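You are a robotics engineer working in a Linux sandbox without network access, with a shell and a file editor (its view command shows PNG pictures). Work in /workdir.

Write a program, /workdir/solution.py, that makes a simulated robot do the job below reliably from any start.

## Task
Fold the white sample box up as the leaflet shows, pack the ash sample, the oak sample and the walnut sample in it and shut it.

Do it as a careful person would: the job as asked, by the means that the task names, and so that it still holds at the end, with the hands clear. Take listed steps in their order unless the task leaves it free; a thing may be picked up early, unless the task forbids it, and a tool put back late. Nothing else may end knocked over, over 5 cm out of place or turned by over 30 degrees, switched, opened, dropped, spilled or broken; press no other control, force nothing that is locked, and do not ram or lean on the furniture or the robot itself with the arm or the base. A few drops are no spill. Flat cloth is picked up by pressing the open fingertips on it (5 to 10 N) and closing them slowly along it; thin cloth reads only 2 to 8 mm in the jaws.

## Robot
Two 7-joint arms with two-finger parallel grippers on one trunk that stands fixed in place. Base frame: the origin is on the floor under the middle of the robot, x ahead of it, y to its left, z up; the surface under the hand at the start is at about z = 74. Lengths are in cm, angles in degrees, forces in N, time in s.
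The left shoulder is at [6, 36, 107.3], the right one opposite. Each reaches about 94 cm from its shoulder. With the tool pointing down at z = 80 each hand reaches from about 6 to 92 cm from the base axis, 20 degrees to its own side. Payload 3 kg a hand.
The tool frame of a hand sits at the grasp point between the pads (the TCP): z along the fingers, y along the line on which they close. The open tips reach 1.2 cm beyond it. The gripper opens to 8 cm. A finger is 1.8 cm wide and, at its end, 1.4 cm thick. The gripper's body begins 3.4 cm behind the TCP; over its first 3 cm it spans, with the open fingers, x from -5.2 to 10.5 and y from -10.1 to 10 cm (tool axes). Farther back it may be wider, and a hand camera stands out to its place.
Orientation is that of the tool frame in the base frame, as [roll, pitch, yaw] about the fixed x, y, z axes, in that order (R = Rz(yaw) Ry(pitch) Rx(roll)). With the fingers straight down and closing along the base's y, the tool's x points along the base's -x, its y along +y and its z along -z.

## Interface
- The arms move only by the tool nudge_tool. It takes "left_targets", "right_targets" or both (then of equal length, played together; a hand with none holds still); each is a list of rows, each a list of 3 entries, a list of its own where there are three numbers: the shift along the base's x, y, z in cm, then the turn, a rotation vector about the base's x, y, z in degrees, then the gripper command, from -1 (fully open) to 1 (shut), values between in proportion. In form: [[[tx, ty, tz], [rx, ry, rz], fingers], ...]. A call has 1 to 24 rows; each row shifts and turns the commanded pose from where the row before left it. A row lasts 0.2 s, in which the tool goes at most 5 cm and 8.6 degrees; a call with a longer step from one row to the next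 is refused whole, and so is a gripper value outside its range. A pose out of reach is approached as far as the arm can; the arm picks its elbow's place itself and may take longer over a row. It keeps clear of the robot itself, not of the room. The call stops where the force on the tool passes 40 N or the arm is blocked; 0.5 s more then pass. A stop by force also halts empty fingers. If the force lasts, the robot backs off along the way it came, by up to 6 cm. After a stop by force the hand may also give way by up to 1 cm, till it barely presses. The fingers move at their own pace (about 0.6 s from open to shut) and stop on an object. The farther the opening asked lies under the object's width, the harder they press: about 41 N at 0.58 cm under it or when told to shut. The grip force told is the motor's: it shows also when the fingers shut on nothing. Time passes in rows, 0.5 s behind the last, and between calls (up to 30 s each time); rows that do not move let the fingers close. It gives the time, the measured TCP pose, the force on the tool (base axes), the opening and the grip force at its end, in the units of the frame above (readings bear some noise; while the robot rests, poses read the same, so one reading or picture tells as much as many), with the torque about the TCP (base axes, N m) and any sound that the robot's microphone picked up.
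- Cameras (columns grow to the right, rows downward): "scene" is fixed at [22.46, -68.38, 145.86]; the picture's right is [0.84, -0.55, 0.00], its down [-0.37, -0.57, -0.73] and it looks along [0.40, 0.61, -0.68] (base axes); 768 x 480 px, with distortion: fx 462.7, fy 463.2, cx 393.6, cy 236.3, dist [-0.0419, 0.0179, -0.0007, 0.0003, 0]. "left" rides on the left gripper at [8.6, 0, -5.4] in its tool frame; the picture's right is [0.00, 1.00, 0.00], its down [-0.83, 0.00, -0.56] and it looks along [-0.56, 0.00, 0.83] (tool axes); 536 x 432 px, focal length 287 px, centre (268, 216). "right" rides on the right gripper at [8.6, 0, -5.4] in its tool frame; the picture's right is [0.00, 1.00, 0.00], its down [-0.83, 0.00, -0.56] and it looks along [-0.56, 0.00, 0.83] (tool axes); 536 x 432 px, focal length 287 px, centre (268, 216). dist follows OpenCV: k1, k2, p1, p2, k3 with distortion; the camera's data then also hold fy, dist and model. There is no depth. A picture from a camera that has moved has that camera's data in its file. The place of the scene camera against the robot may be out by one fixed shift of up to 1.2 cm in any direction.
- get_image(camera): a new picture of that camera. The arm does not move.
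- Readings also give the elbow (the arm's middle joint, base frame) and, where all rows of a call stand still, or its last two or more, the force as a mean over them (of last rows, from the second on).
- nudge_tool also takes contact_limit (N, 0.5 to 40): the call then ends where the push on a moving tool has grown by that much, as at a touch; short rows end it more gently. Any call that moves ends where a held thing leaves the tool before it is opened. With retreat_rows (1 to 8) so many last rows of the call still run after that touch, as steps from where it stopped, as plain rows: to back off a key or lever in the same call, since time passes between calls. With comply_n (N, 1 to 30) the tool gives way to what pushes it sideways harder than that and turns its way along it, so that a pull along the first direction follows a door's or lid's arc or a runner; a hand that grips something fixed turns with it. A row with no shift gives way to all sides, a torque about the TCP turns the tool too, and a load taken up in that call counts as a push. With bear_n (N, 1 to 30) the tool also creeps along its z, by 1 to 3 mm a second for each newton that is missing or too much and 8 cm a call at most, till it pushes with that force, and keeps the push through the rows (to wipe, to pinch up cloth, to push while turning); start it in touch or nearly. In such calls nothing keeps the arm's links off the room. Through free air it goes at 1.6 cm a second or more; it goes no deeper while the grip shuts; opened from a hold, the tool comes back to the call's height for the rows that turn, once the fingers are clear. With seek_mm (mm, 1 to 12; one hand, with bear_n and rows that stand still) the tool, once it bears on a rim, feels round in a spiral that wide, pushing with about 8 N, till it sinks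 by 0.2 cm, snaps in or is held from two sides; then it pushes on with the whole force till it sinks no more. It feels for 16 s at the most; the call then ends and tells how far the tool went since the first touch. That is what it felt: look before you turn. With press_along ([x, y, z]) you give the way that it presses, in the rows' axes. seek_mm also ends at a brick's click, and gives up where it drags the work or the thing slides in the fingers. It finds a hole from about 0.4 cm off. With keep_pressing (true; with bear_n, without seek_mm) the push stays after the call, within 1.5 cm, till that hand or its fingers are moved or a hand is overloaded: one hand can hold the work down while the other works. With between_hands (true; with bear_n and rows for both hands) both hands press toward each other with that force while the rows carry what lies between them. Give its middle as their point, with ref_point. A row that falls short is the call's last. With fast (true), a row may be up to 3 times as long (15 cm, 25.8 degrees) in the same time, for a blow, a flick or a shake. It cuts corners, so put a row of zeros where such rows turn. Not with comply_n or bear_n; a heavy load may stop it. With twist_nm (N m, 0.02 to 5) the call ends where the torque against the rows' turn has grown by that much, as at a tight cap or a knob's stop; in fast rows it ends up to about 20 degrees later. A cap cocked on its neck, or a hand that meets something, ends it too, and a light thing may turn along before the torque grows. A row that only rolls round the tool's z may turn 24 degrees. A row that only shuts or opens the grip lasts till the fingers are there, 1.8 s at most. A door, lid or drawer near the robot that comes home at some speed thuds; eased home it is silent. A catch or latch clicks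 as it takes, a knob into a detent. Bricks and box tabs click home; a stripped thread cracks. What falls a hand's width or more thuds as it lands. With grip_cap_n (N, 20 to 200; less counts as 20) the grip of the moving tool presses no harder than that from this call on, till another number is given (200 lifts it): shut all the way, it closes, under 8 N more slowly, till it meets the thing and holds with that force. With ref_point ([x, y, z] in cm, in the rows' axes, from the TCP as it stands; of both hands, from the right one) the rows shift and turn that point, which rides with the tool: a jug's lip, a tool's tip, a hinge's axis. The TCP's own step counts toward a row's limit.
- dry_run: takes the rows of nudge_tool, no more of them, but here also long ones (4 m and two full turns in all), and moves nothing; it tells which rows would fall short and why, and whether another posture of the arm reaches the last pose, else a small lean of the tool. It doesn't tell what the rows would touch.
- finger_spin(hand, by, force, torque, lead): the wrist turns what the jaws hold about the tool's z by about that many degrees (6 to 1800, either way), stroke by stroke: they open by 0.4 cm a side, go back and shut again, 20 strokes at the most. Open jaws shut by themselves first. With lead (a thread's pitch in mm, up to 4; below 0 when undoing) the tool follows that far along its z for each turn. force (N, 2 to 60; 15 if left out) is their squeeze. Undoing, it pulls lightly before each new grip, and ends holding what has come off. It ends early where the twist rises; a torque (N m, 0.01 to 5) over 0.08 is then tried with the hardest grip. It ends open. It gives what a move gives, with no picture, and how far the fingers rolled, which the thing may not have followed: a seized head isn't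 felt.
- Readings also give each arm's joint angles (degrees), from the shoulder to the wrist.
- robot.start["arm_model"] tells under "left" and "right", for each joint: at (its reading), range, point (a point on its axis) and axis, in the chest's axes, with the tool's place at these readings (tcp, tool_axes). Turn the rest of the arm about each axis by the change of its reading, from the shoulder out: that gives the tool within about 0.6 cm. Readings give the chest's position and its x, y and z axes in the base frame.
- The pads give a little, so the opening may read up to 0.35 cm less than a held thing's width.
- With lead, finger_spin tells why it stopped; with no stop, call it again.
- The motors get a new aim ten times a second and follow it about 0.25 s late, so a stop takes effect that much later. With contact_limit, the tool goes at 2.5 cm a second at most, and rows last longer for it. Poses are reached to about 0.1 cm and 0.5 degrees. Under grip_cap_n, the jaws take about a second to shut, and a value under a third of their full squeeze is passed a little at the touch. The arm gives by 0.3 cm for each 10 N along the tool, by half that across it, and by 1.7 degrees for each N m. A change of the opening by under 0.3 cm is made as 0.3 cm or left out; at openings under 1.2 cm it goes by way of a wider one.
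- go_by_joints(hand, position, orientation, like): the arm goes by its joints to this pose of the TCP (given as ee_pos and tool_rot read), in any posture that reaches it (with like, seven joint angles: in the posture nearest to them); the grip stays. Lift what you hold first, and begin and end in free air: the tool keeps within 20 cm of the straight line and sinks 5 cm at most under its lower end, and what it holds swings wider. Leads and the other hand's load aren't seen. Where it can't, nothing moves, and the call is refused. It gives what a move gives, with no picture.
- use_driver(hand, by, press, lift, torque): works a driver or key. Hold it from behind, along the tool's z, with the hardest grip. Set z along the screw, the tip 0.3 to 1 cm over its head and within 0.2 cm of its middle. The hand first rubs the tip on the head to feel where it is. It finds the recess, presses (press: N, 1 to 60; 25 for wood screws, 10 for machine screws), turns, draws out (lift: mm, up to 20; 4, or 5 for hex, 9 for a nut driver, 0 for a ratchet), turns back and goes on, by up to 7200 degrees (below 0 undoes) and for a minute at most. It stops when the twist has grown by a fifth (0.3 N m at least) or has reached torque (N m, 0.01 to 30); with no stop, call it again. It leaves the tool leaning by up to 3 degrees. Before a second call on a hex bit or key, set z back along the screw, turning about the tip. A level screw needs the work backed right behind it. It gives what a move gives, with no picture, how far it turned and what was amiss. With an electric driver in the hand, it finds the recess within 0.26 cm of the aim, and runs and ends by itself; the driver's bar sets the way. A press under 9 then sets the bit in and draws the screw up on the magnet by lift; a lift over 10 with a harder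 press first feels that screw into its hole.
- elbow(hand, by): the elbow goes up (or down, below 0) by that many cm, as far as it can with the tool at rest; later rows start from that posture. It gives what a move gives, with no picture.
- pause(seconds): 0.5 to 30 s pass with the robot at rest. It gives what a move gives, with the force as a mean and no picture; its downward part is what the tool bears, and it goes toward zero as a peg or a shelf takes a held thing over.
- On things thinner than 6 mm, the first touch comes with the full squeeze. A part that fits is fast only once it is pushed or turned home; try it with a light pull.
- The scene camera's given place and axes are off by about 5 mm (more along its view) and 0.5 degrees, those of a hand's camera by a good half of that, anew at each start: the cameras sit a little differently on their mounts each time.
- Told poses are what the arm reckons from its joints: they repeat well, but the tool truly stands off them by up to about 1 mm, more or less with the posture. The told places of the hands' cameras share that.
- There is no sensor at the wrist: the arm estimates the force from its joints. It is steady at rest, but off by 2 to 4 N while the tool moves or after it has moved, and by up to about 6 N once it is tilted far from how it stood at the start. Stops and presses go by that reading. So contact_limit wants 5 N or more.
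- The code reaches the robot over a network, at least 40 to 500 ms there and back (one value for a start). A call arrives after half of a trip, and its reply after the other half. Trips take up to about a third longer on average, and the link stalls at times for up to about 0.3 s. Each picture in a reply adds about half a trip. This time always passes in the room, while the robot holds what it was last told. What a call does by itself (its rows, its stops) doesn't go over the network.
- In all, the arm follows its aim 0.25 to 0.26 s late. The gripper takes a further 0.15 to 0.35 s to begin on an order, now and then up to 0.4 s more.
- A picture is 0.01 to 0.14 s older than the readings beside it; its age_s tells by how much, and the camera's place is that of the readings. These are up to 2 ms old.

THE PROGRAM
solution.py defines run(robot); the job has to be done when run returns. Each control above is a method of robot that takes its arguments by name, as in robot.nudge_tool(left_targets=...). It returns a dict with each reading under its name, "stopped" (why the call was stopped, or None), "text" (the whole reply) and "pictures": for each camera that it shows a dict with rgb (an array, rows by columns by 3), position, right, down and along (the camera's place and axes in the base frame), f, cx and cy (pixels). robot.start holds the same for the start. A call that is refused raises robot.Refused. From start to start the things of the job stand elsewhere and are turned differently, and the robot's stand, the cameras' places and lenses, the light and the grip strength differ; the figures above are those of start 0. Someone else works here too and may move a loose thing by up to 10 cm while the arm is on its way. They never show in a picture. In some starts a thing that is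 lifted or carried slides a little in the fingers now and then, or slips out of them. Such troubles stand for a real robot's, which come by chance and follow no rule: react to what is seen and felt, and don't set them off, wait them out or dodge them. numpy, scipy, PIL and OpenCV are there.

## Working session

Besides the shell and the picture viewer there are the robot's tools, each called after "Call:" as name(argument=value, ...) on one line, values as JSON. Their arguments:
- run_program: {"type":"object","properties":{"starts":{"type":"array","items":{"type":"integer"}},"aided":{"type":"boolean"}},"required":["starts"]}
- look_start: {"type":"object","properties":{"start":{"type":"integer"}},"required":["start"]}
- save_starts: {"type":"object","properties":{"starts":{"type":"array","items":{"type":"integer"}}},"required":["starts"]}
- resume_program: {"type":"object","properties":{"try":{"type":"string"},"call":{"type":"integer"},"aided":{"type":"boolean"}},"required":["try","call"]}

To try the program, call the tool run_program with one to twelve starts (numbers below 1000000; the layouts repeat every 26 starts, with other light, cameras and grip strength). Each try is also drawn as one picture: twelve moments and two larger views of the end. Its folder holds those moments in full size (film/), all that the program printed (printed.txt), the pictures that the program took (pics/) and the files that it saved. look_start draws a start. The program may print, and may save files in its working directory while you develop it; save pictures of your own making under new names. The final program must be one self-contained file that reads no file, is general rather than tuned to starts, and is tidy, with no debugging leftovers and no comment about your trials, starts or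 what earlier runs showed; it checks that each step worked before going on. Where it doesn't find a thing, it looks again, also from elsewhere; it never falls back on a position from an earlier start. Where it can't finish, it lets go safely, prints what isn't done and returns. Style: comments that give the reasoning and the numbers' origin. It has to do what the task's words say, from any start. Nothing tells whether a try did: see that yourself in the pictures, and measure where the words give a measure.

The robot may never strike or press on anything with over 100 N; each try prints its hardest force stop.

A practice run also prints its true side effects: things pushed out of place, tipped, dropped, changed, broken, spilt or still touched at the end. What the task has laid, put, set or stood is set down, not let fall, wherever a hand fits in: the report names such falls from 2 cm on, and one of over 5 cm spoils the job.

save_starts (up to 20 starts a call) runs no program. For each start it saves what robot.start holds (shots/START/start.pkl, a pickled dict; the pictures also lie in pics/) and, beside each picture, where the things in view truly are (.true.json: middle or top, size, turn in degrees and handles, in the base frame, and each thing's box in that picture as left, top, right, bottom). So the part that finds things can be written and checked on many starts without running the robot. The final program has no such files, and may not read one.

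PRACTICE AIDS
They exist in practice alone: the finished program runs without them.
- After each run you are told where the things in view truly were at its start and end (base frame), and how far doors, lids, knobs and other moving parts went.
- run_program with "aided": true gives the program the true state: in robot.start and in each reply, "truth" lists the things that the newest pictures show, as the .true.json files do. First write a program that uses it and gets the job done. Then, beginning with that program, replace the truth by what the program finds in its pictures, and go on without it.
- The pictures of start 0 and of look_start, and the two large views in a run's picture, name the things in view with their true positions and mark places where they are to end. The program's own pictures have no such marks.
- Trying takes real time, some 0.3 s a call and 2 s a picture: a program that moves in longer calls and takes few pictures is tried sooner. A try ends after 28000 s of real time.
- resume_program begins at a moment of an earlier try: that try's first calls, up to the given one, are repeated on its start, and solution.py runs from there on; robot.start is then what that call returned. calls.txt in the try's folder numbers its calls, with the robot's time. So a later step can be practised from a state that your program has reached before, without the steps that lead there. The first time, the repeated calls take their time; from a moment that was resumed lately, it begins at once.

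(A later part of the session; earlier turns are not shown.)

```bash
cd /workdir && cat src/a_base.py src/b_model.py
```

```text
"""Fold the white sample box as its leaflet shows, pack the three wood samples and shut it.

Lengths are in cm, angles in degrees and forces in N. The box frame has its origin on the table under the
middle of the box's floor. Y points to the front wall, X to the side that lies farther from the robot.
"""
import itertools
import math

import cv2
import numpy as np
from scipy import ndimage, optimize, spatial
from scipy.spatial.transform import Rotation

X, Y, Z = np.eye(3)
TABLE = 74.0  # height of the table top, from the task


class Stuck(Exception):
    """A step that could not be done."""


class Blocked(Exception):
    """A hand met something on its way; worth a new look and another try."""


def vec(*parts):
    return np.array(parts, float)


def norm(v):
    return np.linalg.norm(v, axis=-1)


def unit(v):
    return v / (norm(v)[..., None] + 1e-9)


def sind(angle):
    return np.sin(np.radians(angle))


def cosd(angle):
    return np.cos(np.radians(angle))


def wrap(angle, period=360):
    return (angle + period / 2) % period - period / 2


def turning(axis, angles):
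    """Rotation matrices about a unit axis, for one angle or an array of them."""
    cross = np.cross(np.eye(3), axis)
    angles = np.asarray(angles, float)[..., None, None]
    return np.eye(3) + sind(angles) * cross + (1 - cosd(angles)) * (cross @ cross)


def arc(out, length, angle):
    """Where the end of a strip is, from its crease, when it has been raised from the direction `out`."""
    return length * (out * cosd(angle) + Z * sind(angle))


def span(half, step):
    """Values from -half to half."""
    return step * np.arange(-round(half / step), round(half / step) + 1)


# ---------------------------------------------------------------------------------------------------------
# The things: the box as a tree of hinged panels, and a sample as a block
# ---------------------------------------------------------------------------------------------------------

CARD = 0.3  # thickness of the card; the creases turn about its middle


def both_sides(name, parent, outline):
    """A panel of the far side and its mirror image on the near side."""
    return {f'{side} {name}': (parent.format(side), [(sign * x, y) for x, y in outline])
            for side, sign in (('far', 1), ('near', -1))}


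# Each panel's parent and its outline on the flat blank, measured in pictures. An outline begins with the
# two ends of the panel's crease.
PANELS = {
    **both_sides('side', 'floor', [(9.15, -8.32), (9.15, 8.32), (14.15, 8.32), (14.15, -8.32)]),
    **both_sides('back ear', '{} side', [(9.55, -8.32), (13.97, -8.32), (13.97, -12), (12.93, -14.07), (9.55, -14.07)]),
    **both_sides('front ear', '{} side', [(9.55, 8.32), (13.97, 8.32), (13.97, 12.3), (12.93, 14.35), (9.55, 14.35)]),
    'front wall': ('floor', [(-9.25, 8.66), (9.25, 8.66), (9.25, 13.56), (-9.25, 13.56)]),
    'wall top': ('front wall', [(-8.95, 13.56), (8.95, 13.56), (8.95, 14.24), (-8.95, 14.24)]),
    'inner wall': ('wall top', [(-8.98, 14.24), (8.98, 14.24), (8.68, 18.95), (-8.68, 18.95)]),
    'back wall': ('floor', [(-9.15, -8.66), (9.15, -8.66), (9.15, -13.56), (-9.15, -13.56)]),
    'lid': ('back wall', [(-8.69, -13.56), (8.69, -13.56), (8.69, -29.86), (-8.69, -29.86)]),
    **both_sides('wing', 'lid', [(8.69, -29.4), (8.69, -14.05), (10.5, -14.88), (11.9, -16.68), (12.9, -18.75),
                                 (12.9, -27.73)]),
    'flap': ('lid', [(-8.3, -29.86), (8.3, -29.86), (7.15, -34.08), (-7.15, -34.08)]),
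}
FLOOR = [(9.15, 8.66), (9.15, -8.66), (-9.15, -8.66), (-9.15, 8.66)]


class Edge:
    """A straight edge of a flat, convex face, with marks along it to be compared with pictures."""

    def __init__(self, a, b, inside):
        self.middle, self.length = (a + b) / 2, norm(b - a)
        self.along = (b - a) / self.length
        inward = inside - a - self.along * ((inside - a) @ self.along)
        self.inward = inward / norm(inward)
        n = round(self.length)
        points = a + np.outer(np.arange(n) + 0.5, b - a) / max(n, 1)
        points = points[(points[:, 1] < 18.9) | (np.abs(np.abs(points[:, 0]) - 5.1) > 2)]  # not across the two tabs
        # A mark is a point on the edge and two helpers, just along the edge and just inside the face.
        self.marks = points[:, None] + 0.1 * np.array([0 * a, self.along, self.inward])


def edges(outline, z):
    corners = np.c_[outline, np.full(len(outline), z)]
    return [Edge(a, b, corners.mean(0)) for a, b in zip(corners, np.roll(corners, -1, 0))]


def carried(frame, marks):
    rotation, shift = frame
    return np.einsum('nij,mkj->nmki', rotation, marks, optimize=True) + shift[:, None, None]


class Thing:
    """A thing on the table. Its state is x, y, turn and whatever else its kind needs."""

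    NAMES = ['x', 'y', 'turn']

    def __init__(self, *state):
        self.state = np.zeros(len(self.NAMES))
        self.state[:len(state)] = state

    def __getitem__(self, name):
        return self.state[self.NAMES.index(name)]

    def __setitem__(self, name, value):
        self.state[self.NAMES.index(name)] = value

    @property
    def centre(self):
        return vec(self['x'], self['y'], TABLE)

    @property
    def axes(self):
        return turning(Z, self['turn'])

    def point(self, local):
        return self.centre + np.asarray(local, float) @ self.axes.T

    def local(self, point):
        return (point - self.centre) @ self.axes

    def copy(self):
        return type(self)(*self.state)

    def varied(self, shifts):
        """All the states that the given shifts of single values combine to."""
        grid = np.stack(np.meshgrid(*shifts.values(), indexing='ij'), -1).reshape(-1, len(shifts))
        states = np.tile(self.state, (len(grid), 1))
        states[:, [self.NAMES.index(name) for name in shifts]] += grid
        return states

    @staticmethod
    def frame(states):
        return turning(Z, states[:, 2]), np.c_[states[:, :2], np.full(len(states), TABLE)]


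EDGES = {'floor': edges(FLOOR, CARD / 2), **{name: edges(PANELS[name][1], CARD / 2) for name in PANELS}}


def is_cut(panel, edge):
    """Whether the card ends at this edge of a panel, rather than going on in a crease."""
    return all(norm(edge.middle - EDGES[name][0].middle) > 0.6 for name in PANELS if panel in (name, PANELS[name][0]))


def with_riders(panels):
    """The panels and all that hang on them."""
    moving = list(panels)
    for name, (parent, _) in PANELS.items():
        if parent in moving:
            moving.append(name)
    return moving


class Box(Thing):
    NAMES = Thing.NAMES + list(PANELS)
    TOLERANCE = 0.17  # how far an edge may be from its mark
    # All the marks on the flat blank, the panel that each is on, and whether it's on a cut edge
    MARKS, OWNER, CUT = map(np.array, zip(*[(mark, panel, is_cut(panel, edge))
                                            for panel in EDGES for edge in EDGES[panel] for mark in edge.marks]))

    def expect(self, angles):
        for name, angle in angles.items():
            self[name] = angle

    def encloses(self, points):
        """Whether points lie between the walls."""
        return np.all(np.abs(self.local(points)[..., :2]) < (9.4, 8.8), -1)

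    def lid_slope(self):
        """The angle over the table at which the lid's end stands from the back wall's foot."""
        _, back, up = arc(Y, 4.9, self['back wall']) + arc(Y, 16.3, self['back wall'] + self['lid'])
        return math.degrees(math.atan2(up, back))

    def front_strip(self):
        """How far the inner wall's free edge is from the front wall's foot, and at what angle over the table."""
        angles = np.cumsum([self['front wall'], self['wall top'], self['inner wall']])
        _, out, up = sum(arc(Y, length, angle) for length, angle in zip((4.9, 0.68, 4.71), angles))
        return math.hypot(out, up), math.degrees(math.atan2(up, out))

    def frames(self, states):
        """For each panel, the rotations and shifts that carry it from the flat blank to its place."""
        frames = {'floor': self.frame(states)}
        for i, (name, (parent, _)) in enumerate(PANELS.items()):
            crease = EDGES[name][0]
            fold = turning(np.cross(crease.inward, Z), states[:, 3 + i])
            rotation, shift = frames[parent]
            frames[name] = rotation @ fold, shift + np.einsum('nij,nj->ni', rotation, crease.middle - fold @ crease.middle)
        return frames

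    def marks(self, states, eye, chosen=True):
        """The chosen marks, on the faces that their panels turn to the eye."""
        marks = []
        for panel, (rotation, shift) in self.frames(states).items():
            points = carried((rotation, shift), self.MARKS[chosen & (self.OWNER == panel)])
            normal = rotation[:, None, None, :, 2]
            side = np.sign(np.sum((eye - points[:, :1, :1]) * normal, -1, keepdims=True))
            marks.append(points + side * normal * CARD / 2)
        return np.concatenate(marks, 1)

    def hides(self, points, eye):
        """Which of the points lie behind a panel."""
        hidden = np.zeros(len(points), bool)
        for panel, (rotation, shift) in self.frames(self.state[None]).items():
            start, ends = (eye - shift[0]) @ rotation[0], (points - shift[0]) @ rotation[0]
            share = (start[2] - CARD / 2) / (start[2] - ends[:, 2] + 1e-9)
            hits = start + share[:, None] * (ends - start)
            inside = np.all([(hits - edge.middle) @ edge.inward > -0.1 for edge in EDGES[panel]], 0)
            hidden |= inside & (share > 0) & (share < 1)
        return hidden

    def showing(self, eye):
        """Which marks can be made out. White on white can't: beside them must be the room, or the card's cut edge."""
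        point, ahead, inside = self.marks(self.state[None], eye)[0].transpose(1, 0, 2)
        sight, inward = unit(point - eye), unit(inside - point)
        across = unit(np.cross(sight, ahead - point))
        beside = point - 1.5 * CARD * across * np.sign(np.sum(across * inward, 1, keepdims=True))
        cut_shows = self.CUT & (CARD * np.sum(sight * inward, 1) > norm(point - eye) / 150)  # two pixels wide or more
        return ~self.hides(point, eye) & (cut_shows | ~self.hides(eye + 5 * (beside - eye), eye))

    @staticmethod
    def contrast(step):
        """How much whiter a face is than what lies beside it: the table and the card's cut edges are brown.

        From wood to card, the logarithm of blue over red rises by about 0.5. Half of that counts in full.
        """
        return step @ vec(-1, 0.35, 1) / 0.25


class Sample(Thing):
    NAMES = Thing.NAMES + ['ground']  # the height of what it lies on
    TOLERANCE = 0.25
    SIZE = vec(11, 4, 1.7)
    EDGES = edges([(5.5, 2), (-5.5, 2), (-5.5, -2), (5.5, -2)], SIZE[2])

    def marks(self, states, eye, chosen=slice(None)):
        """Marks round the top, and again round the whole outline, which runs along the foot of the sides in sight."""
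        top = carried(self.frame(states), np.concatenate([edge.marks for edge in self.EDGES])) + self['ground'] * Z
        facing = np.sum((eye - top[:, :, :1]) * (top[:, :, :1] - top[:, :, 2:]), -1, keepdims=True) > 0
        return np.concatenate([top, top - facing * Z * self.SIZE[2]], 1)[:, chosen]

    @property
    def rim(self):
        return self.point([edge.middle + edge.along * edge.length * k for edge in self.EDGES for k in span(0.5, 0.1)])

    def around(self, half_x, half_y):
        """States within so many cm of this one, turned every way."""
        return self.varied({'x': span(half_x, 0.8), 'y': span(half_y, 0.8), 'turn': np.arange(0, 180, 10)})

    @property
    def centre(self):
        return vec(self['x'], self['y'], TABLE + self['ground'])

    def gap(self, points):
        """How far points are from the sample, seen from above."""
        return norm(np.maximum(np.abs(self.local(points)) - self.SIZE / 2, 0)[..., :2])

    def showing(self, eye):
        return np.ones(2 * sum(len(edge.marks) for edge in self.EDGES), bool)

    @staticmethod
    def contrast(step):
        """Any change of colour counts: a sample may be lighter or darker than what it lies on."""
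        return norm(step) / 0.25
```

```bash
cd /workdir && cat src/c_vision.py src/d_motion.py
```

```text
# ---------------------------------------------------------------------------------------------------------
# Vision: the models' outlines are laid over the hand cameras' pictures
# ---------------------------------------------------------------------------------------------------------

class View:
    """A picture of a hand camera. `mount` corrects the camera's told place: a shift and a turn in its axes."""

    CLEAR_ROWS = 288  # the hand's own fingers show below this row

    def __init__(self, picture, mount):
        self.picture, self.mount = picture, mount
        rgb = cv2.GaussianBlur(np.asarray(picture['rgb'], np.float32), (0, 0), 0.7)
        self.colours = np.log(rgb + 8)  # differences of logarithms don't depend on light or colour cast
        self.told_axes = np.array([picture[axis] for axis in ('right', 'down', 'along')], float).T

    @property
    def eye(self):
        return self.picture['position'] + self.told_axes @ self.mount[:3]

    def project(self, points):
        """The points' pixels, and how many pixels a cm takes there."""
        axes = self.told_axes @ Rotation.from_rotvec(self.mount[3:], degrees=True).as_matrix()
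        seen = (points - self.eye) @ axes
        scale = self.picture['f'] / np.maximum(seen[..., 2], 0.1)
        return seen[..., :2] * scale[..., None] + (self.picture['cx'], self.picture['cy']), scale

    def covers(self, pixels):
        return np.all((pixels > 3) & (pixels < (self.colours.shape[1] - 4, self.CLEAR_ROWS)), -1)

    def colour(self, pixels):
        """Colours at a two-dimensional array of pixels."""
        return cv2.remap(self.colours, pixels.astype(np.float32), None, cv2.INTER_LINEAR, borderMode=cv2.BORDER_REPLICATE)

    def crossings(self, marks):
        """The marks' pixels, the direction across their edges into the face, and the scale."""
        pixels, scale = self.project(marks)
        along, inward = pixels[..., 1, :] - pixels[..., 0, :], pixels[..., 2, :] - pixels[..., 0, :]
        across = along[..., ::-1] * (1, -1) / (norm(along)[..., None] + 1e-9)
        return pixels[..., 0, :], across * np.sign(np.sum(across * inward, -1, keepdims=True)), scale[..., 0]

    def evidence(self, thing, marks, reach):
        """For each mark, from 1 where the thing's edge runs within `reach` cm of it to 0 where none does.

        The mark itself is looked at too, as a thin cut edge may lie between the two spots beside it.
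        """
        pixels, across, scale = self.crossings(marks)
        across = across * np.maximum(reach * scale, 1.5)[..., None]
        inner, outer = pixels + across, pixels - across
        face = self.colour(inner)
        contrast = np.maximum(thing.contrast(face - self.colour(outer)), thing.contrast(face - self.colour(pixels)))
        return np.clip(contrast, -0.5, 1) * (self.covers(inner) & self.covers(outer))

    def in_sight(self, thing):
        """The thing's marks as it stands, and which of them this picture should show."""
        marks = thing.marks(thing.state[None], self.eye)[0]
        return marks, self.covers(self.project(marks[:, 0])[0]) & thing.showing(self.eye)

    def matches(self, thing, reach):
        """The marks that have an edge within `reach` pixels, where that edge is, and the way across it."""
        marks, shown = self.in_sight(thing)
        pixels, across, scale = self.crossings(marks)
        offsets = span(reach + 1.5, 0.25)
        colours = self.colour(pixels[:, None] + offsets[:, None] * across[:, None])
        steps = thing.contrast(colours[:, 12:] - colours[:, :-12])  # over three pixels
        offsets = offsets[6:-6]
        best = np.argmax(steps * (1 - 0.5 * (offsets / reach) ** 2), 1)
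        near = np.abs(offsets - offsets[best, None]) <= 2
        peak = np.max(steps * near, 1, keepdims=True)
        weights = near * np.maximum(steps - 0.7 * peak, 1e-9)
        found = pixels + across * (weights @ offsets / weights.sum(1))[:, None]
        good = np.flatnonzero(shown & (peak[:, 0] > 0.35))
        return good, found[good], across[good]


def scores(views, thing, states, reach, chosen):
    """How well each of the states agrees with the views, at the marks chosen for each view."""
    return np.concatenate([
        sum(view.evidence(thing, thing.marks(part, view.eye, mask), reach).sum(1) for view, mask in zip(views, chosen))
        for part in np.array_split(states, len(states) // 1000 + 1)])


def search(views, thing, shifts, reach, usable=True, every=1):
    """Moves the thing by the best of the shifts. Of those that fit about equally well, the smallest wins."""
    states, chosen = thing.varied(shifts), [thing.showing(view.eye) & usable for view in views]
    chosen = [mask & (np.cumsum(mask) % every == 0) for mask in chosen]
    cost = norm((states - thing.state)[:, :2]) / reach / every
    thing.state = states[np.argmax(scores(views, thing, states, reach, chosen) - cost)]


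def close_in(views, thing, start, usable=True):
    """Searches for the thing's place in ever finer steps; the first step is `start` cm."""
    lever = 20 if isinstance(thing, Box) else 5  # from the middle to the outermost edges
    for step in start / 2.0 ** np.arange(round(math.log2(start / 0.15)) + 1):
        shifts = {'x': span(2 * step, step), 'y': span(2 * step, step), 'turn': span(3, 1) * math.degrees(step / lever)}
        search(views, thing, shifts, step, usable)


def adjust(views, matches, thing, names, mounts=()):
    """Fits the named values of the state, and the cameras' mounts if given, to the edges that were matched.

    Values that the pictures say little about stay where they are, within about 0.5 cm or 3 degrees, and
    the mounts within the 0.3 cm and 0.3 degrees that the task gives for them.
    """
    slots = [thing.NAMES.index(name) for name in names]
    start = np.concatenate([thing.state[slots], *mounts])
    slack = np.r_[[0.5 if name in ('x', 'y') else 3 for name in names], np.full(6 * len(mounts), 0.3)]

    def apply(values):
        for i, mount in enumerate(mounts):
            mount[:] = values[len(slots) + 6 * i:][:6]
        state = thing.state.copy()
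        state[slots] = values[:len(slots)]
        return state

    def misfit(values):
        state, parts = apply(values), [(values - start) / slack]
        for view, (good, found, across) in zip(views, matches):
            pixels = view.project(thing.marks(state[None], view.eye)[0, good, 0])[0]
            parts.append(np.sum((pixels - found) * across, 1) / 0.7)  # edges are found to about 0.7 pixels
        return np.concatenate(parts)

    loss = 'soft_l1' if mounts else 'cauchy'  # the mounts may have several pixels to go
    bounds = start - 4 * slack, start + 4 * slack
    thing.state = apply(optimize.least_squares(misfit, start, bounds=bounds, loss=loss, x_scale=slack, max_nfev=15).x)


def refine(views, thing, names):
    for reach in (4, 3):
        adjust(views, [view.matches(thing, reach) for view in views], thing, names)


def findings(views, thing, among=True):
    """For each cm of edge that the views should show, whether they do."""
    found = []
    for view in views:
        marks, shown = view.in_sight(thing)
        found.extend((view.evidence(thing, marks[None], thing.TOLERANCE)[0] > 0.4)[shown & among])
    return np.array(found)


def agreement(views, thing, among=True):
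    """The share of the edges in sight that the pictures bear out; 0 if less than 8 cm of them is in sight."""
    found = findings(views, thing, among)
    return found.mean() if len(found) >= 8 else 0.0


def support(views, thing):
    """What speaks for a state. Edges are often matched by chance but seldom missed, so a miss weighs more."""
    return np.sum(np.where(findings(views, thing), 1, -3))


def find_angles(views, box, ranges):
    """Sets the angles of one or two creases, each within its range.

    All combinations are rated by the cut edges that move with them. Those that do better than their neighbours
    are rated again by the whole box, with what they would hide. The expected angles stay unless they do clearly worse.
    """
    grids = {name: np.arange(*limits, 1.0) - box[name] for name, limits in ranges.items()}
    states = box.varied(grids)
    if 'inner wall' in ranges:  # the wall's top is too narrow to be seen well, and it bends about as much
        states[:, box.NAMES.index('wall top')] = states[:, box.NAMES.index('inner wall')]
    moving = box.CUT & np.isin(box.OWNER, with_riders(ranges))
    rating = scores(views, box, states, 0.15, [moving] * len(views)).reshape([len(grid) for grid in grids.values()])
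    peaks = np.flatnonzero(rating == ndimage.maximum_filter(rating, 5))
    best = max((Box(*state) for state in states[peaks[np.argsort(-rating.flat[peaks])[:40]]]),
               key=lambda box: support(views, box))
    if support(views, best) > support(views, box) + 8:
        box.state = best.state


def misfits(views, box, marks, limit):
    found = findings(views, box, marks)
    return len(found) >= 8 and found.mean() < limit


def find_folds(views, box, ranges):
    """Fits the creases in `ranges` and the box's place. Sides, ears and wings may have given way a little, too."""
    if ranges:
        find_angles(views, box, ranges)
    for name in PANELS:
        if name.startswith(('far', 'near')) and box[name] > 15 and misfits(views, box, Box.OWNER == name, 0.7):
            other = box.copy()
            find_angles(views, other, {name: (box[name] - 16, box[name] + 16)})
            if agreement(views, other, Box.OWNER == name) > 0.75:
                box.state = other.state
    refine(views, box, [*Thing.NAMES, *ranges] + ['wall top'] * ('inner wall' in ranges))


def find_box(views, known, bent):
    """The box as the views show it, if they do. It may have been moved, and the creases of the given panels bent."""
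    # The walls and the lid can't go far beyond square, since they come to lie on the ears and the sides.
    ranges = {name: (-10, 94 if name in ('front wall', 'back wall', 'lid') else 112) for name in bent}
    still, fitting = ~np.isin(Box.OWNER, with_riders(bent)), []
    # The first guess is that all is about as expected. The next ones trust only the unbent panels, and search ever wider.
    for usable, distance in ((True, 0.6), (still, 0.15), (still, 0.6), (still, 15)):
        box = known.copy()
        if distance > 1.2:
            search(views, box, {'x': span(distance, 1.5), 'y': span(distance, 1.5), 'turn': span(40, 4)}, 1.5, usable, every=3)
        close_in(views, box, min(distance, 1.2), usable)
        find_folds(views, box, ranges)
        if agreement(views, box) < 0.83:  # the other hand may hide a sixth of the edges
            find_folds(views, box, ranges)  # the place is better known now
        share = agreement(views, box)
        if share > 0.6 and not misfits(views, box, ~still, 0.6):
            fitting.append(box)
            if share >= 0.83:
                break
    return max(fitting, key=lambda box: support(views, box), default=None)


def find_blank(views):
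    """Searches the table within the arms' reach for the flat blank, lying any way round."""
    box = Box(64, -10, 0)
    search(views, box, {'x': span(22, 2), 'y': span(28, 2), 'turn': span(180, 6)}, 2.0, every=5)
    close_in(views, box, 1.2)
    refine(views, box, Thing.NAMES)
    return box


def calibrate(views, box, mounts):
    """Fits the cameras' mounts to views of the flat blank, taken with the hands turned two ways.

    Such views say little about the turn, so that is taken as the mean of what they show one by one.
    """
    copies = [box.copy() for _ in views]
    for view, copy in zip(views, copies):
        close_in([view], copy, 0.6)
        refine([view], copy, Thing.NAMES)
    box.state = np.mean([copy.state for copy in copies], 0)
    adjust(views, [view.matches(copy, 4) for view, copy in zip(views, copies)], box, ['x', 'y'], mounts)


def samples_in(view, states):
    """The samples that a view shows whole, near any of the states."""
    states = states[view.covers(view.project(Thing.frame(states)[1])[0])]
    if not len(states):
        return []
    rating, found = scores([view], Sample(*states[0]), states, 0.6, [slice(None, None, 3)]), []
    for _ in range(15):
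        if rating.max() < 0:
            break
        sample = Sample(*states[np.argmax(rating)])
        rating[norm(states[:, :2] - sample.state[:2]) < 2] = -np.inf
        close_in([view], sample, 0.6)
        refine([view], sample, Thing.NAMES)
        face = sample.point([(x, y, Sample.SIZE[2]) for x in span(4.5, 0.5) for y in span(1, 0.5)])
        colours = view.colour(view.project(face)[0][None])[0]
        # The white label covers about a quarter of the top; even on the pale ash it is bluer by 0.1.
        wood, label = np.percentile(colours[:, 2] - colours[:, 0], (60, 88))
        sample.fit = agreement([view], sample)
        sample.darkness = np.ptp(np.percentile(colours[:, 2], (25, 88)))  # of the wood against its label
        if sample.fit > 0.8 and label - wood > 0.06 and view.covers(view.project(sample.rim)[0]).all():
            found.append(sample)
    return distinct(found)


def distinct(samples):
    """Of finds that overlap, only the one that fits best."""
    kept = []
    for sample in sorted(samples, key=lambda sample: -sample.fit):
        spine = sample.point(np.outer(span(4, 1), X))
        if all(other.gap(spine).min() > 0.5 for other in kept):
            kept.append(sample)
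    return kept


def table_grid(xs, ys):
    return np.stack(np.meshgrid(xs, ys, [TABLE], indexing='ij'), -1)[:, :, 0]


def off_blank(view, box, grid, margin):
    """Which points of a grid on the table the view shows, at least `margin` cells clear of the blank."""
    covered = box.hides(grid.reshape(-1, 3) - 0.1 * Z, view.eye).reshape(grid.shape[:2])
    return view.covers(view.project(grid)[0]) & ~ndimage.maximum_filter(covered, 2 * margin + 1)


def find_table_edge(views, box):
    """The x of the table's front edge, which runs along y: the last long line that the views agree on.

    Lines on the floor lie far lower, so views from different x don't agree on them.
    """
    xs, lines = np.arange(30, box['x'], 0.2), []
    grid = table_grid(xs, np.arange(-55, 33, 0.4))
    for view in views:
        colours, shown = view.colour(view.project(grid)[0]), off_blank(view, box, grid, 4)
        steps = [(b - a)[both] for a, b, both in zip(colours, colours[2:], shown[:-2] & shown[2:])]
        # The grain of the top gives steps of up to 0.07, its edge 0.2 and more.
        steps = np.array([norm(np.median(step, 0)) if len(step) > 40 else 0 for step in steps])
        lines.append(xs[1:-1][(steps > 0.11) & (steps == ndimage.maximum_filter(steps, 5))])
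    agreed = [(a + b) / 2 for a, b in itertools.product(*lines) if abs(a - b) < 1.2]
    return max(agreed, default=None)


def find_obstacles(views, box, edge):
    """Points of the table behind the blank that the leaflet or other grey things cover in all views of them."""
    grid = table_grid(np.arange(edge + 25, 104, 0.4), np.arange(-65, 45, 0.4))
    grey, bare = np.zeros((2, *grid.shape[:2]), bool)
    for view in views:
        colours, shown = view.colour(view.project(grid)[0]), off_blank(view, box, grid, 2)
        blue = colours[..., 2] - colours[..., 0]
        if shown.any():
            wooden = blue < np.percentile(blue[shown], 15) + 0.3
            grey, bare = grey | shown & ~wooden, bare | shown & wooden
    # Patches under 5 cm across are samples or their labels.
    patches, _ = ndimage.label(grey & ~bare)
    large = np.unique(patches[ndimage.minimum_filter(patches > 0, 12)])
    return grid[np.isin(patches, large)][:, :2]


# ---------------------------------------------------------------------------------------------------------
# Motion
# ---------------------------------------------------------------------------------------------------------

TIP = 1.2  # the fingertips reach this far beyond the TCP
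FINGER_HALF_WIDTH = 0.9
FINGER_THICKNESS = 1.4
OPEN = 8.0
NARROW = 1.3  # for touching things: fingers that press on each other jolt when they meet the table


class Pose:
    """A tool pose: its place, its turn about the upright, and how far the hand's body leans toward x and y.

    At yaw 0 the fingers close along y and the camera is on the robot's side of the hand.
    """

    def __init__(self, p, yaw=0.0, lean=(0, 0)):
        self.p, self.yaw, self.lean = np.array(p, float), float(yaw), np.array(lean, float)[:2]

    @property
    def axes(self):
        tilt = Rotation.from_rotvec([-self.lean[1], self.lean[0], 0], degrees=True).as_matrix()
        return tilt @ turning(Z, self.yaw) @ np.diag([-1.0, 1.0, -1.0])

    def __add__(self, shift):
        return Pose(self.p + shift, self.yaw, self.lean)

    def at_height(self, z):
        return Pose((self.p[0], self.p[1], z), self.yaw, self.lean)

    def by(self, part):
        """The pose that puts this part of the hand, given in the tool's frame, where the TCP was."""
        return self + -(self.axes @ part)

    def toward(self, other, share):
        return Pose(self.p + share * (other.p - self.p), self.yaw + share * (other.yaw - self.yaw),
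                    self.lean + share * (other.lean - self.lean))


class Hand:
    """One arm. `pose` follows the commanded pose, since the robot takes rows as steps from that."""

    def __init__(self, robot, name):
        self.robot, self.name, self.reply = robot, name, robot.start
        self.side = 1 if name == 'left' else -1
        self.shoulder = vec(6, 36 * self.side, 107.3)
        self.outward = -90 * self.side  # the yaw that turns the camera away from the other hand
        self.mount = np.zeros(6)
        self.opening, self.clicks = self.width, 0
        self.pose = Pose((0, 0, 0))
        self.take_stock()

    def read(self, what):
        return np.array(self.reply[f'{self.name}_{what}'], float)

    @property
    def width(self):
        return float(self.read('gripper_width'))

    def take_stock(self):
        """Takes the measured pose for the commanded one."""
        axes = Rotation.from_euler('xyz', self.read('tool_rot'), degrees=True).as_matrix()
        up = -axes[:, 2]
        lean = up[:2] * math.degrees(math.atan2(norm(up[:2]), up[2])) / max(norm(up[:2]), 1e-9)
        twist = Pose(up, 0, lean).axes.T @ axes
        yaw = -math.degrees(math.atan2(twist[1, 0], twist[0, 0]))
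        self.pose = Pose(self.read('ee_pos'), self.pose.yaw + wrap(yaw - self.pose.yaw), lean)

    def view(self):
        return View(self.robot.get_image(camera=self.name)['pictures'][self.name], self.mount)

    def reaches(self, pose):
        """By the arm's model the wrist lies 20.7 cm up the tool's axis and 8.8 cm off it, and between 21 and
        71.9 cm from the shoulder. The ends of that range are left out, as the elbow moves fast there."""
        up = -pose.axes[:, 2]
        way = self.shoulder - pose.p - 20.7 * up
        across = norm(way - up * (way @ up)) - 8.8
        return across > 27 and math.hypot(across, way @ up) < 70.8

    def reaching_for(self, point):
        """The poses in reach that set the fingertips down at the point, the most upright first.

        They lean toward the shoulder, with the camera on either side, and stand on the tips' nearer edge.
        """
        way = (point - self.shoulder) * (1, 1, 0)
        way, yaw = way / norm(way), math.degrees(math.atan2(way[1], way[0]))
        for lean, (turn, sign) in itertools.product(range(0, 33, 4), ((0, 1), (2 * self.outward, -1))):
            pose = Pose(point - FINGER_HALF_WIDTH * way, yaw + turn, -lean * way).by((sign * FINGER_HALF_WIDTH, 0, TIP))
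            if self.reaches(pose):
                yield pose

    def move(self, *way, step=4.0, opening=None, **options):
        """Goes through the poses in rows of at most `step` cm. Tells whether nothing stopped it."""
        self.opening = self.opening if opening is None else opening
        grip = float(np.clip(1 - 2 * self.opening / OPEN, -1, 1))
        stops = [self.pose]
        for goal in way or [self.pose]:
            start = stops[-1]
            turn = math.hypot(goal.yaw - start.yaw, norm(goal.lean - start.lean))
            n = max(1, math.ceil(max(norm(goal.p - start.p) / step, turn / 7.5) - 1e-9))
            stops += [start.toward(goal, (i + 1) / n) for i in range(n)]
        rows = [[(b.p - a.p).tolist(), Rotation.from_matrix(b.axes @ a.axes.T).as_rotvec(degrees=True).tolist(), grip]
                for a, b in zip(stops, stops[1:])]
        for i in range(0, len(rows), 24):
            self.reply = self.robot.nudge_tool(**{self.name + '_targets': rows[i:i + 24]}, **options)
            self.clicks += self.reply['text'].partition('heard:')[2].count('click')
            free = not self.reply['stopped'] and 'short by' not in self.reply['text']
            self.pose = stops[min(i + 24, len(rows))]
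            if not free:
                break
        if not free or 'bear_n' in options:
            self.take_stock()
        return free

    def press(self, newtons, along, *way, settle=0, **options):
        """Builds up a push during `settle` still rows and keeps it along the way."""
        return self.move(*[self.pose] * settle, *way, bear_n=newtons, press_along=along.tolist(), **options)

    def feel_down(self, pose, beyond):
        """Comes down to a pose and a little beyond. Tells whether it touched something.

        The force reading errs by up to 4 N in motion, so a touch is twice that.
        """
        return not self.move(pose + -beyond * Z, step=0.2, contact_limit=8)

    def wait(self, seconds):
        self.reply = self.robot.pause(seconds=seconds)

    @property
    def pinches(self):
        """Whether the fingers are shut on card."""
        return self.opening == 0 and 0.1 < self.width < 0.7

    def rise(self, height):
        """Lets go of any card, and goes straight up till the TCP is at least this high over the table."""
        if self.pinches:
            self.move(opening=3.2)
        if self.pose.p[2] < TABLE + height - 0.2:
            self.move(self.pose.at_height(TABLE + height))
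            self.take_stock()  # a hand that was pressing had been commanded deeper than it stood

    def swing(self, goal):
        """Goes by the joints into a posture with the elbow out, where the wrist is far from its singular pose.

        The elbow drifts during long straight moves, so each new approach starts from here.
        """
        angles = Rotation.from_matrix(goal.axes).as_euler('xyz', degrees=True)
        like = [-55, 55, 62, 135, -70, 42, 50 + self.side * goal.yaw]
        try:
            self.reply = self.robot.go_by_joints(hand=self.name, position=goal.p.tolist(),
                                                 orientation=angles.tolist(), like=like)
        except self.robot.Refused:
            return  # nothing has moved, and the straight way is left
        self.pose = goal
        self.take_stock()

    def go(self, goal, opening=None, over=11):
        """Rises to `over` cm above the table, crosses, and comes down gently. Tells whether it got there."""
        above = goal.at_height(max(TABLE + over, goal.p[2]))
        self.rise(above.p[2] - TABLE)
        if norm(above.p - self.pose.p) > 6:
            self.swing(above + vec(0, 4 * self.side, 2))  # a little away from the other hand
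        if not self.move(above, opening=opening, step=2.5):
            return False
        return above.p[2] - goal.p[2] < 0.05 or self.move(goal, step=1.0, contact_limit=12)

    def withdraw(self):
        """Waits high up on its own side."""
        self.go(Pose((48, 34 * self.side, TABLE + 28), self.outward / 2))
```

```bash
cd /workdir && sed -n 1,380p src/e_job.py
```

```text
# ---------------------------------------------------------------------------------------------------------
# The job
# ---------------------------------------------------------------------------------------------------------

class Rim:
    """The free edge of a panel, and the poses in which a finger meets it.

    A flat panel offers nothing to get under. But the pad, pushed hard against the cut edge, takes it along
    by friction as it rises, and a crease that has been bent once keeps a little of the bend.
    """

    def __init__(self, job, hand, crease, out, length, yaw, lean=(0, 0), opening=OPEN):
        self.job, self.hand, self.crease, self.out, self.length = job, hand, vec(*crease, 0), out, length
        self.yaw, self.lean, self.opening = yaw, vec(*lean), opening
        facing = out @ Pose(out, yaw).axes
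        if abs(facing[1]) > 0.5:
            # The outer finger's pad does the work. A slight outward tilt keeps the inner finger off the card.
            self.part, self.tilt = vec(0, facing[1] * opening / 2, TIP), 2.5
        else:
            self.part, self.tilt = vec(-facing[0] * FINGER_HALF_WIDTH, 0, TIP), 0.0
        # Only the lower corner of a leaning pad reaches down beside the flat card, so that corner has to lead.
        self.skew = -5 * np.sign(np.cross(Z, vec(*lean, 0)) @ out)

    def pose(self, offset, tilt):
        lean = turning(Z, self.skew)[:2, :2] @ (self.lean + tilt * self.out[:2])
        return self.job.at(self.crease + offset, self.yaw + self.skew, lean, self.part)

    def beside(self):
        return self.pose(self.out * (self.length + 0.6), self.tilt)

    def meeting(self, angle, off=0.0, tilt=0.0, overlap=0.9):
        """The finger's face meets the edge, `overlap` cm from its tip. Once the panel is steeper, the tip meets that."""
        steep = max(angle, 90 - tilt)
        edge = Z * CARD / 2 + arc(self.out, self.length, angle) + arc(self.out, CARD / 2, angle - 90)
        return self.pose(edge - arc(self.out, overlap, steep) + arc(self.out, off, steep - 90), tilt)

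    def touch_down(self, over):
        """Sets the finger on the table beside the edge."""
        if not self.hand.go(self.beside() + 0.9 * Z, self.opening, over):
            raise Blocked
        self.hand.feel_down(self.beside(), 0.5)
        self.hand.move(self.hand.pose + -0.05 * Z)  # the card is only 0.3 cm thick, so every tenth counts

    def prise(self, push, angles):
        """Pushes on the edge and rises along its arc. Tells whether the edge still pushed back at the end."""
        hand, out, radius = self.hand, self.job.box.axes @ self.out, self.length
        idle = hand.read('wrist_force') @ out
        hand.move(hand.pose + -1.0 * out, step=0.12, contact_limit=7)  # a jolt here would overload the other hand
        if not hand.press(push, -out, settle=6):
            raise Blocked
        for start, end in zip((0, *angles), angles):
            # The push is kept up by creeping, which has to keep pace: under 1 cm a second while the edge is low.
            pace = (0.14 if end <= 30 else 0.25) * (radius / 4.5) ** 0.6
            steps = np.linspace(start, end, math.ceil(radius * math.radians(end - start) / pace) + 1)[1:]
            crease = hand.pose + -arc(out, radius, start)
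            if not hand.press(push, -out, *[crease + arc(out, radius, angle) for angle in steps]):
                raise Blocked
            held = hand.read('wrist_force') @ out - idle > 0.4 * push
            if not held and push > 12:  # gentler pushes are lost in the force reading's error
                break
        return held

    def back_off(self):
        self.hand.move(self.beside().at_height(self.hand.pose.p[2]), step=1.5)

    def break_crease(self):
        """A crease resists most at about 15 degrees. A hard pass beyond that leaves the edge off the table."""
        for over in (11, 0):
            self.touch_down(over)
            held = self.prise(15, (15, 29))
            self.back_off()
            if held:
                return
        raise Blocked

    def lift(self):
        """Raises the flat panel to about 50 degrees and stays on it."""
        if self.job.box.point(self.crease + self.length * self.out)[0] < self.job.edge - 0.8:
            self.tilt = 10  # the pad can lean in under an edge that overhangs the table
            if not self.hand.go(self.beside() + -0.7 * Z, self.opening):
                raise Blocked
        else:
            self.break_crease()
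            self.touch_down(0)
        self.prise(10, (25, 48))

    def meet(self, angle):
        """Sets the finger behind a panel that already stands up."""
        self.tilt = 0.0
        if not self.hand.go(self.meeting(angle, 1.0), self.opening):
            raise Blocked

    def fold(self, start, goal, seconds, tilt=0.0):
        """Pushes the panel over, holds it there, and follows it back.

        A crease springs back to half of the fold, or to 0.6 of it after being held for 12 s.
        """
        way = [self.meeting(start + share * (goal - start), 0, self.tilt + share * (tilt - self.tilt))
               for share in np.linspace(0, 1, 12)]
        if self.hand.move(*way, step=0.7, contact_limit=20) and seconds:
            self.hand.wait(seconds)
        self.hand.move(*[self.meeting(angle, 0.7, tilt) for angle in np.linspace(goal, 0.5 * goal, 6)], step=1.5)


class Job:
    # The lowest corners of the hand's body and of its camera, in the tool's frame
    HAND = np.array([(x, y, -3.4) for x in (-3.2, 3.2) for y in span(10, 2.5)]
                    + [(-5.2, 0, -4.3), (10.5, -2, -3.6), (10.5, 2, -3.6)])

    def __init__(self, robot):
        self.left, self.right = Hand(robot, 'left'), Hand(robot, 'right')
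        self.box = self.edge = self.obstacles = self.work_x = self.work_y = None
        self.samples = []

    def at(self, point, yaw, lean=(0, 0), part=(0, 0, TIP)):
        """The pose that puts a part of the hand, by default the fingertips, at a point of the box's frame."""
        return Pose(self.box.point(point), yaw + self.box['turn'], self.box.axes[:2, :2] @ lean).by(part)

    def achieve(self, what, done, act, check, tries=4):
        """Acts and checks until it's done."""
        for _ in range(tries):
            if done():
                return
            try:
                act()
            except Blocked:
                pass  # something wasn't where it had been seen, which the check will show
            check()
        if not done():
            raise Stuck(what)

    # ----- Looking ---------------------------------------------------------------------------------------

    def survey(self):
        """Finds the blank, the table's edge and what stands behind the blank."""
        for shift in (0, -3, 4):
            near, far = [], []
            for hand, x in ((self.right, 45.5), (self.left, 41.5)):
                for views, place in ((far, (68, 21, 104)), (near, (x, 21, 108))):
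                    hand.go(Pose(vec(1, hand.side, 1) * place + vec(shift, 0, abs(shift))), OPEN)
                    views.append(hand.view())
            self.box = find_blank(near + far)
            self.edge = find_table_edge(near, self.box)
            if self.edge and max(agreement([view], self.box) for view in near + far) > 0.5:
                break
        else:
            raise Stuck('finding the blank and the edge of the table')
        self.obstacles = spatial.KDTree(np.r_[find_obstacles(far, self.box, self.edge), [[200, 0]]])
        # The near side and wing are best lifted where they overhang the table, by 3 and 2 cm. If that
        # would cramp the arms, they lie on it instead, with room for a finger beside them.
        self.work_x = self.edge + (10.8 if self.edge > 41 else 17.5)
        self.work_y = np.interp(self.work_x, (58, 65), (-4, 0))  # the left hand has to reach across to the lid

    def has_room(self, pose, opening, samples):
        """Whether the hand fits in there. The leaflet leans back by over 0.4 cm for each cm of height."""
        fingers = [(x, sign * (opening / 2 + y), TIP) for x in (-0.9, 0.9) for y in (0, 1.7) for sign in (-1, 1)]
        points = pose.p + np.r_[fingers, self.HAND] @ pose.axes.T
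        heights = points[:, 2] - TABLE
        return (heights[len(fingers):].min() > 1.0
                and self.obstacles.query((points - 0.4 * np.outer(heights, X))[:, :2])[0].min() > 1.0
                and all(np.all(sample.gap(points[heights < 2.5]) > 0.4) for sample in samples))

    def fit(self, views, panels=()):
        """Brings the model up to date: its place and the angles of the given panels. Tells whether it fits."""
        box = find_box(views, self.box, panels)
        self.box = box or self.box
        return box is not None

    def views(self, hand, y, height, lean):
        """Pictures of the box from two places 14 cm apart, with the camera 8.6 cm farther out than `y`.

        A hand that leans outward sees farther along the box.
        """
        poses = [self.at((x, y, height), hand.outward, (0, lean * hand.side)) for x in (7, -7)]
        first, second = sorted(poses, key=lambda pose: norm(pose.p - hand.pose.p))
        hand.go(first, OPEN)
        view = hand.view()
        hand.move(second)
        return [view, hand.view()]

    def look(self, hand, y, *panels, height=19, lean=0, also=()):
        """Finds the box and the angles of the given panels, if need be from farther back and higher up."""
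        for back, up in ((0, 0), (5, 6), (10, 12)):
            if self.fit([*self.views(hand, y + back * hand.side, height + up, lean), *also], panels):
                return
        raise Stuck('finding the box again')

    def overlook(self):
        """Finds the flat blank again, from high enough to see all of it."""
        for y in (0, -12):
            self.right.go(Pose(self.box.point((0, -7, 32)) + vec(-9, y, 0)), over=32)
            if self.fit([self.right.view()]):
                return
        raise Stuck('finding the blank again')

    def calibrate(self):
        """Finds how the cameras really sit, from views of the flat blank with the hands turned two ways."""
        for _ in range(3):
            views = []
            for hand, across, along in ((self.right, -12, -25), (self.left, 0, 12)):
                for pose in (self.at((-9, across, 30), 0), self.at((0, along, 22), hand.outward)):
                    hand.go(pose, OPEN)
                    views.append(hand.view())
                hand.withdraw()
            calibrate(views, self.box, [self.left.mount, self.right.mount])
            if min(agreement([view], self.box) for view in views) > 0.55:
                return
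            self.left.mount[:] = self.right.mount[:] = 0
            self.place_blank()  # the views disagree: the blank has been moved meanwhile
        raise Stuck('measuring the blank')

    def find_samples(self, packed=()):
        """Looks from more and more places until it has seen all the samples but those known to be in the box."""
        found = []
        for x, y in ((self.edge + 7.5, 22), (70, 16), (self.edge + 4, 12), (62, 30), (78, 20), (58, 8)):
            if len(packed) + len(found) < 3:
                self.left.go(Pose((x, y, TABLE + 29)), OPEN)
                seen = samples_in(self.left.view(), Sample(self.edge + 29, 12).around(30, 36))
                found = distinct(found + [sample for sample in seen if all(p.gap(sample.centre) > 1 for p in packed)])
        self.samples = [*packed, *found][:3]
        if len(self.samples) < 3:
            raise Stuck('finding the samples')

    # ----- Making room -----------------------------------------------------------------------------------

    @staticmethod
    def grasp(sample):
        """Across the sample's middle, where it hangs level, with the fingertips 0.5 cm over what it lies on."""
        return Pose(sample.centre + (0.5 + TIP) * Z, wrap(sample['turn'] + 60, 180) - 60)

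    def can_grasp(self, sample, others):
        grasp = self.grasp(sample)
        return self.left.reaches(grasp) and self.has_room(grasp, 5.6, others)

    def others(self, sample):
        return [other for other in self.samples if other is not sample]

    def is_parked(self, sample):
        """Clear of the blank's working place and of the finger that lifts its front wall."""
        return sample.rim[:, 1].min() > self.work_y + 23

    def parking_place(self, sample):
        """The free place nearest to the table's edge, just beside where the blank will lie."""
        others = self.others(sample)
        for x in np.arange(self.edge + 6, 82):
            for y, turn in ((29.5, 90), (27, 0)):
                place = Sample(x + (0 if turn else 3.5), self.work_y + y, turn)
                if self.can_grasp(place, others) and all(other.gap(place.rim).min() > 4 for other in others):
                    return place
        return None

    def pick(self, sample):
        """Takes a sample, after a last look from just above it. Tells whether it's in the hand."""
        hand = self.left
        hand.go(self.grasp(sample) + 12 * Z, 5.6)
        seen = [new for new in samples_in(hand.view(), sample.around(1.6, 1.6))
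                if abs(wrap(new['turn'] - sample['turn'], 180)) < 10 and norm(new.centre - sample.centre) < 2.5]
        if not seen:
            return False
        grasp = self.grasp(seen[0])
        grasp.yaw = hand.pose.yaw + wrap(grasp.yaw - hand.pose.yaw, 180)
        hand.move(grasp + 6 * Z)
        if hand.move(grasp, step=0.8, contact_limit=10):
            hand.move(opening=0, grip_cap_n=200)
            if self.holds_sample():
                return True
            hand.move(opening=5.6)
        hand.rise(11)
        return False

    def holds_sample(self):
        return abs(self.left.width - 3.9) < 0.4

    def carry(self, *way):
        """Tells whether the sample is still in the hand at the end of the way."""
        return all(self.left.move(pose, step=2.5) and self.holds_sample() for pose in way)

    def set_down(self, pose):
        """Lowers the sample till it touches, and lets go only if it lies flat there."""
        hand = self.left
        free = hand.move(pose + 1.0 * Z, step=1.0, contact_limit=10)
        if free and hand.move(pose + -0.15 * Z, step=0.3, contact_limit=6) or hand.pose.p[2] < pose.p[2] + 0.6:
            hand.move(opening=4.5)
            return True
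        return False

    def bring(self, sample, goal, over, via=()):
        """Brings a sample to the goal, no higher than it must. If that is in the way, it goes back where it was."""
        hand = self.left
        if self.pick(sample):
            start = hand.pose
            way = [pose.at_height(goal.p[2] + over) for pose in (start, *via, goal)]
            if not (self.carry(*way) and self.set_down(goal)) and self.holds_sample():
                self.carry(hand.pose.at_height(goal.p[2] + over), way[0])
                self.set_down(start)
                hand.move(opening=4.5)
            hand.rise(11)

    def way_out(self, sample):
        """The shortest slide that brings a sample to where it can be taken, even if it lags by a third."""
        others = self.others(sample)
        for length, angle in itertools.product(range(4, 19, 2), (165, 180, 150, 195, 135, 210, 120, 90, 240, 270)):
            way = length * vec(cosd(angle), sind(angle), 0)
            early, late, end = (Sample(*sample.state[:3] + share * way) for share in (1 / 3, 2 / 3, 1))
            on_table = end['x'] > self.edge + 6 and end['y'] < max(31, sample['y'])
            if (on_table and self.can_grasp(late, others) and self.can_grasp(end, others)
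                    and all(other.gap(early.rim).min() > 0.3 for other in others)):
                return way
        return -6 * X  # it will shove another one along

    def drag(self, sample):
        """Slides a sample that can't be taken where it lies, with the fingertips pressed on its top."""
        hand, way = self.left, self.way_out(sample)
        spots = sample.point([(x, 0, Sample.SIZE[2]) for x in (0, 2, -2, 4, -4)])
        poses = [pose for spot in spots for pose in hand.reaching_for(spot)
                 if self.has_room(pose, NARROW, self.others(sample))]
        if not poses:
            raise Stuck('reaching a sample')
        if hand.go(poses[0] + 1.2 * Z, NARROW) and hand.feel_down(poses[0], 0.9):
            hand.press(7, -Z, hand.pose + way, settle=3, step=0.8)
        hand.rise(11)

    def clear_table(self):
        """Sets the samples down beside the place where the box will be folded."""
        def in_the_way():
            loose = [sample for sample in self.samples if not self.is_parked(sample)]
            return sorted(loose, key=lambda sample: norm(sample.centre - self.left.shoulder))

        def move_one():
            loose = in_the_way()
            free = [sample for sample in loose + self.samples if self.can_grasp(sample, self.others(sample))]
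            if not set(loose) & set(free):
                return self.drag(loose[0])
            for sample in free:
                place = self.parking_place(sample)
                if place and (sample in loose or place['x'] < sample['x'] - 3):  # closing up the row makes room
                    return self.bring(sample, self.grasp(place), over=2.8)

        self.right.withdraw()
        self.find_samples()
        self.achieve('making room', lambda: not in_the_way(), move_one, self.find_samples, tries=12)
        self.left.withdraw()

    def misplacement(self, box):
        """How far the blank's two ends are from their working place in x, and its floor in y."""
        ends = box.point([(0, 12, 0), (0, -28, 0)])
        return vec(*(ends[:, 0] - self.work_x), box['y'] - self.work_y)

    def pushes(self, barred):
        """The ways in which a finger could push the blank: the spot, the hand, its poses and the blank's last place.

        A thin sheet that is pushed off its middle slides and turns; the lever is set against the sheet's
        mean square radius, 210 cm2 about a point 7 cm behind the floor's middle.
        """
        spots = [((x * sign, y), X * sign) for sign in (1, -1)
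                 for x, y in ((8.8, 17.5), (14.1, 6), (14.1, -2), (14.0, -7), (13.9, -10), (12.9, -21), (12.9, -25.5))]
        spots += [((x, -34.1), -Y) for x in (-4, 0, 4)] + [((-11.2, 14.35), Y), ((0, 18.95), Y), ((11.2, 14.35), Y)]
        for name, out in (spot for spot in spots if spot[0] not in barred):
            spot, box = vec(*name, 0), self.box.copy()
            hand = self.left if box.point(spot)[1] > 0 else self.right
            reach = (box.point(spot) - hand.shoulder) * (1, 1, 0)
            reach /= norm(reach)

            def finger(off):
                """The middle of the two fingertips, whose narrow side is turned toward the shoulder."""
                facing = box.axes @ out
                half = FINGER_HALF_WIDTH * abs(facing @ reach) + (NARROW / 2 + FINGER_THICKNESS) * norm(np.cross(facing, reach))
                return box.point(spot + out * (half + off))

            start = finger(1.3)
            first = next((pose for pose in hand.reaching_for(start) if self.has_room(pose, NARROW, self.samples)), None)
            # A leaning finger's far edge is off the table, so it can only draw the blank toward the robot.
            if first is None or first.lean.any() and box.axes @ out @ reach < 0.5:
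                continue
            way, lever = [first, first + (finger(0) - start)], np.cross(spot + 7 * Y, -out)[2]
            slide = 0.5 / (1 + lever ** 2 / 210)
            for _ in range(30):
                middle = box.point(-7 * Y - slide * out)
```

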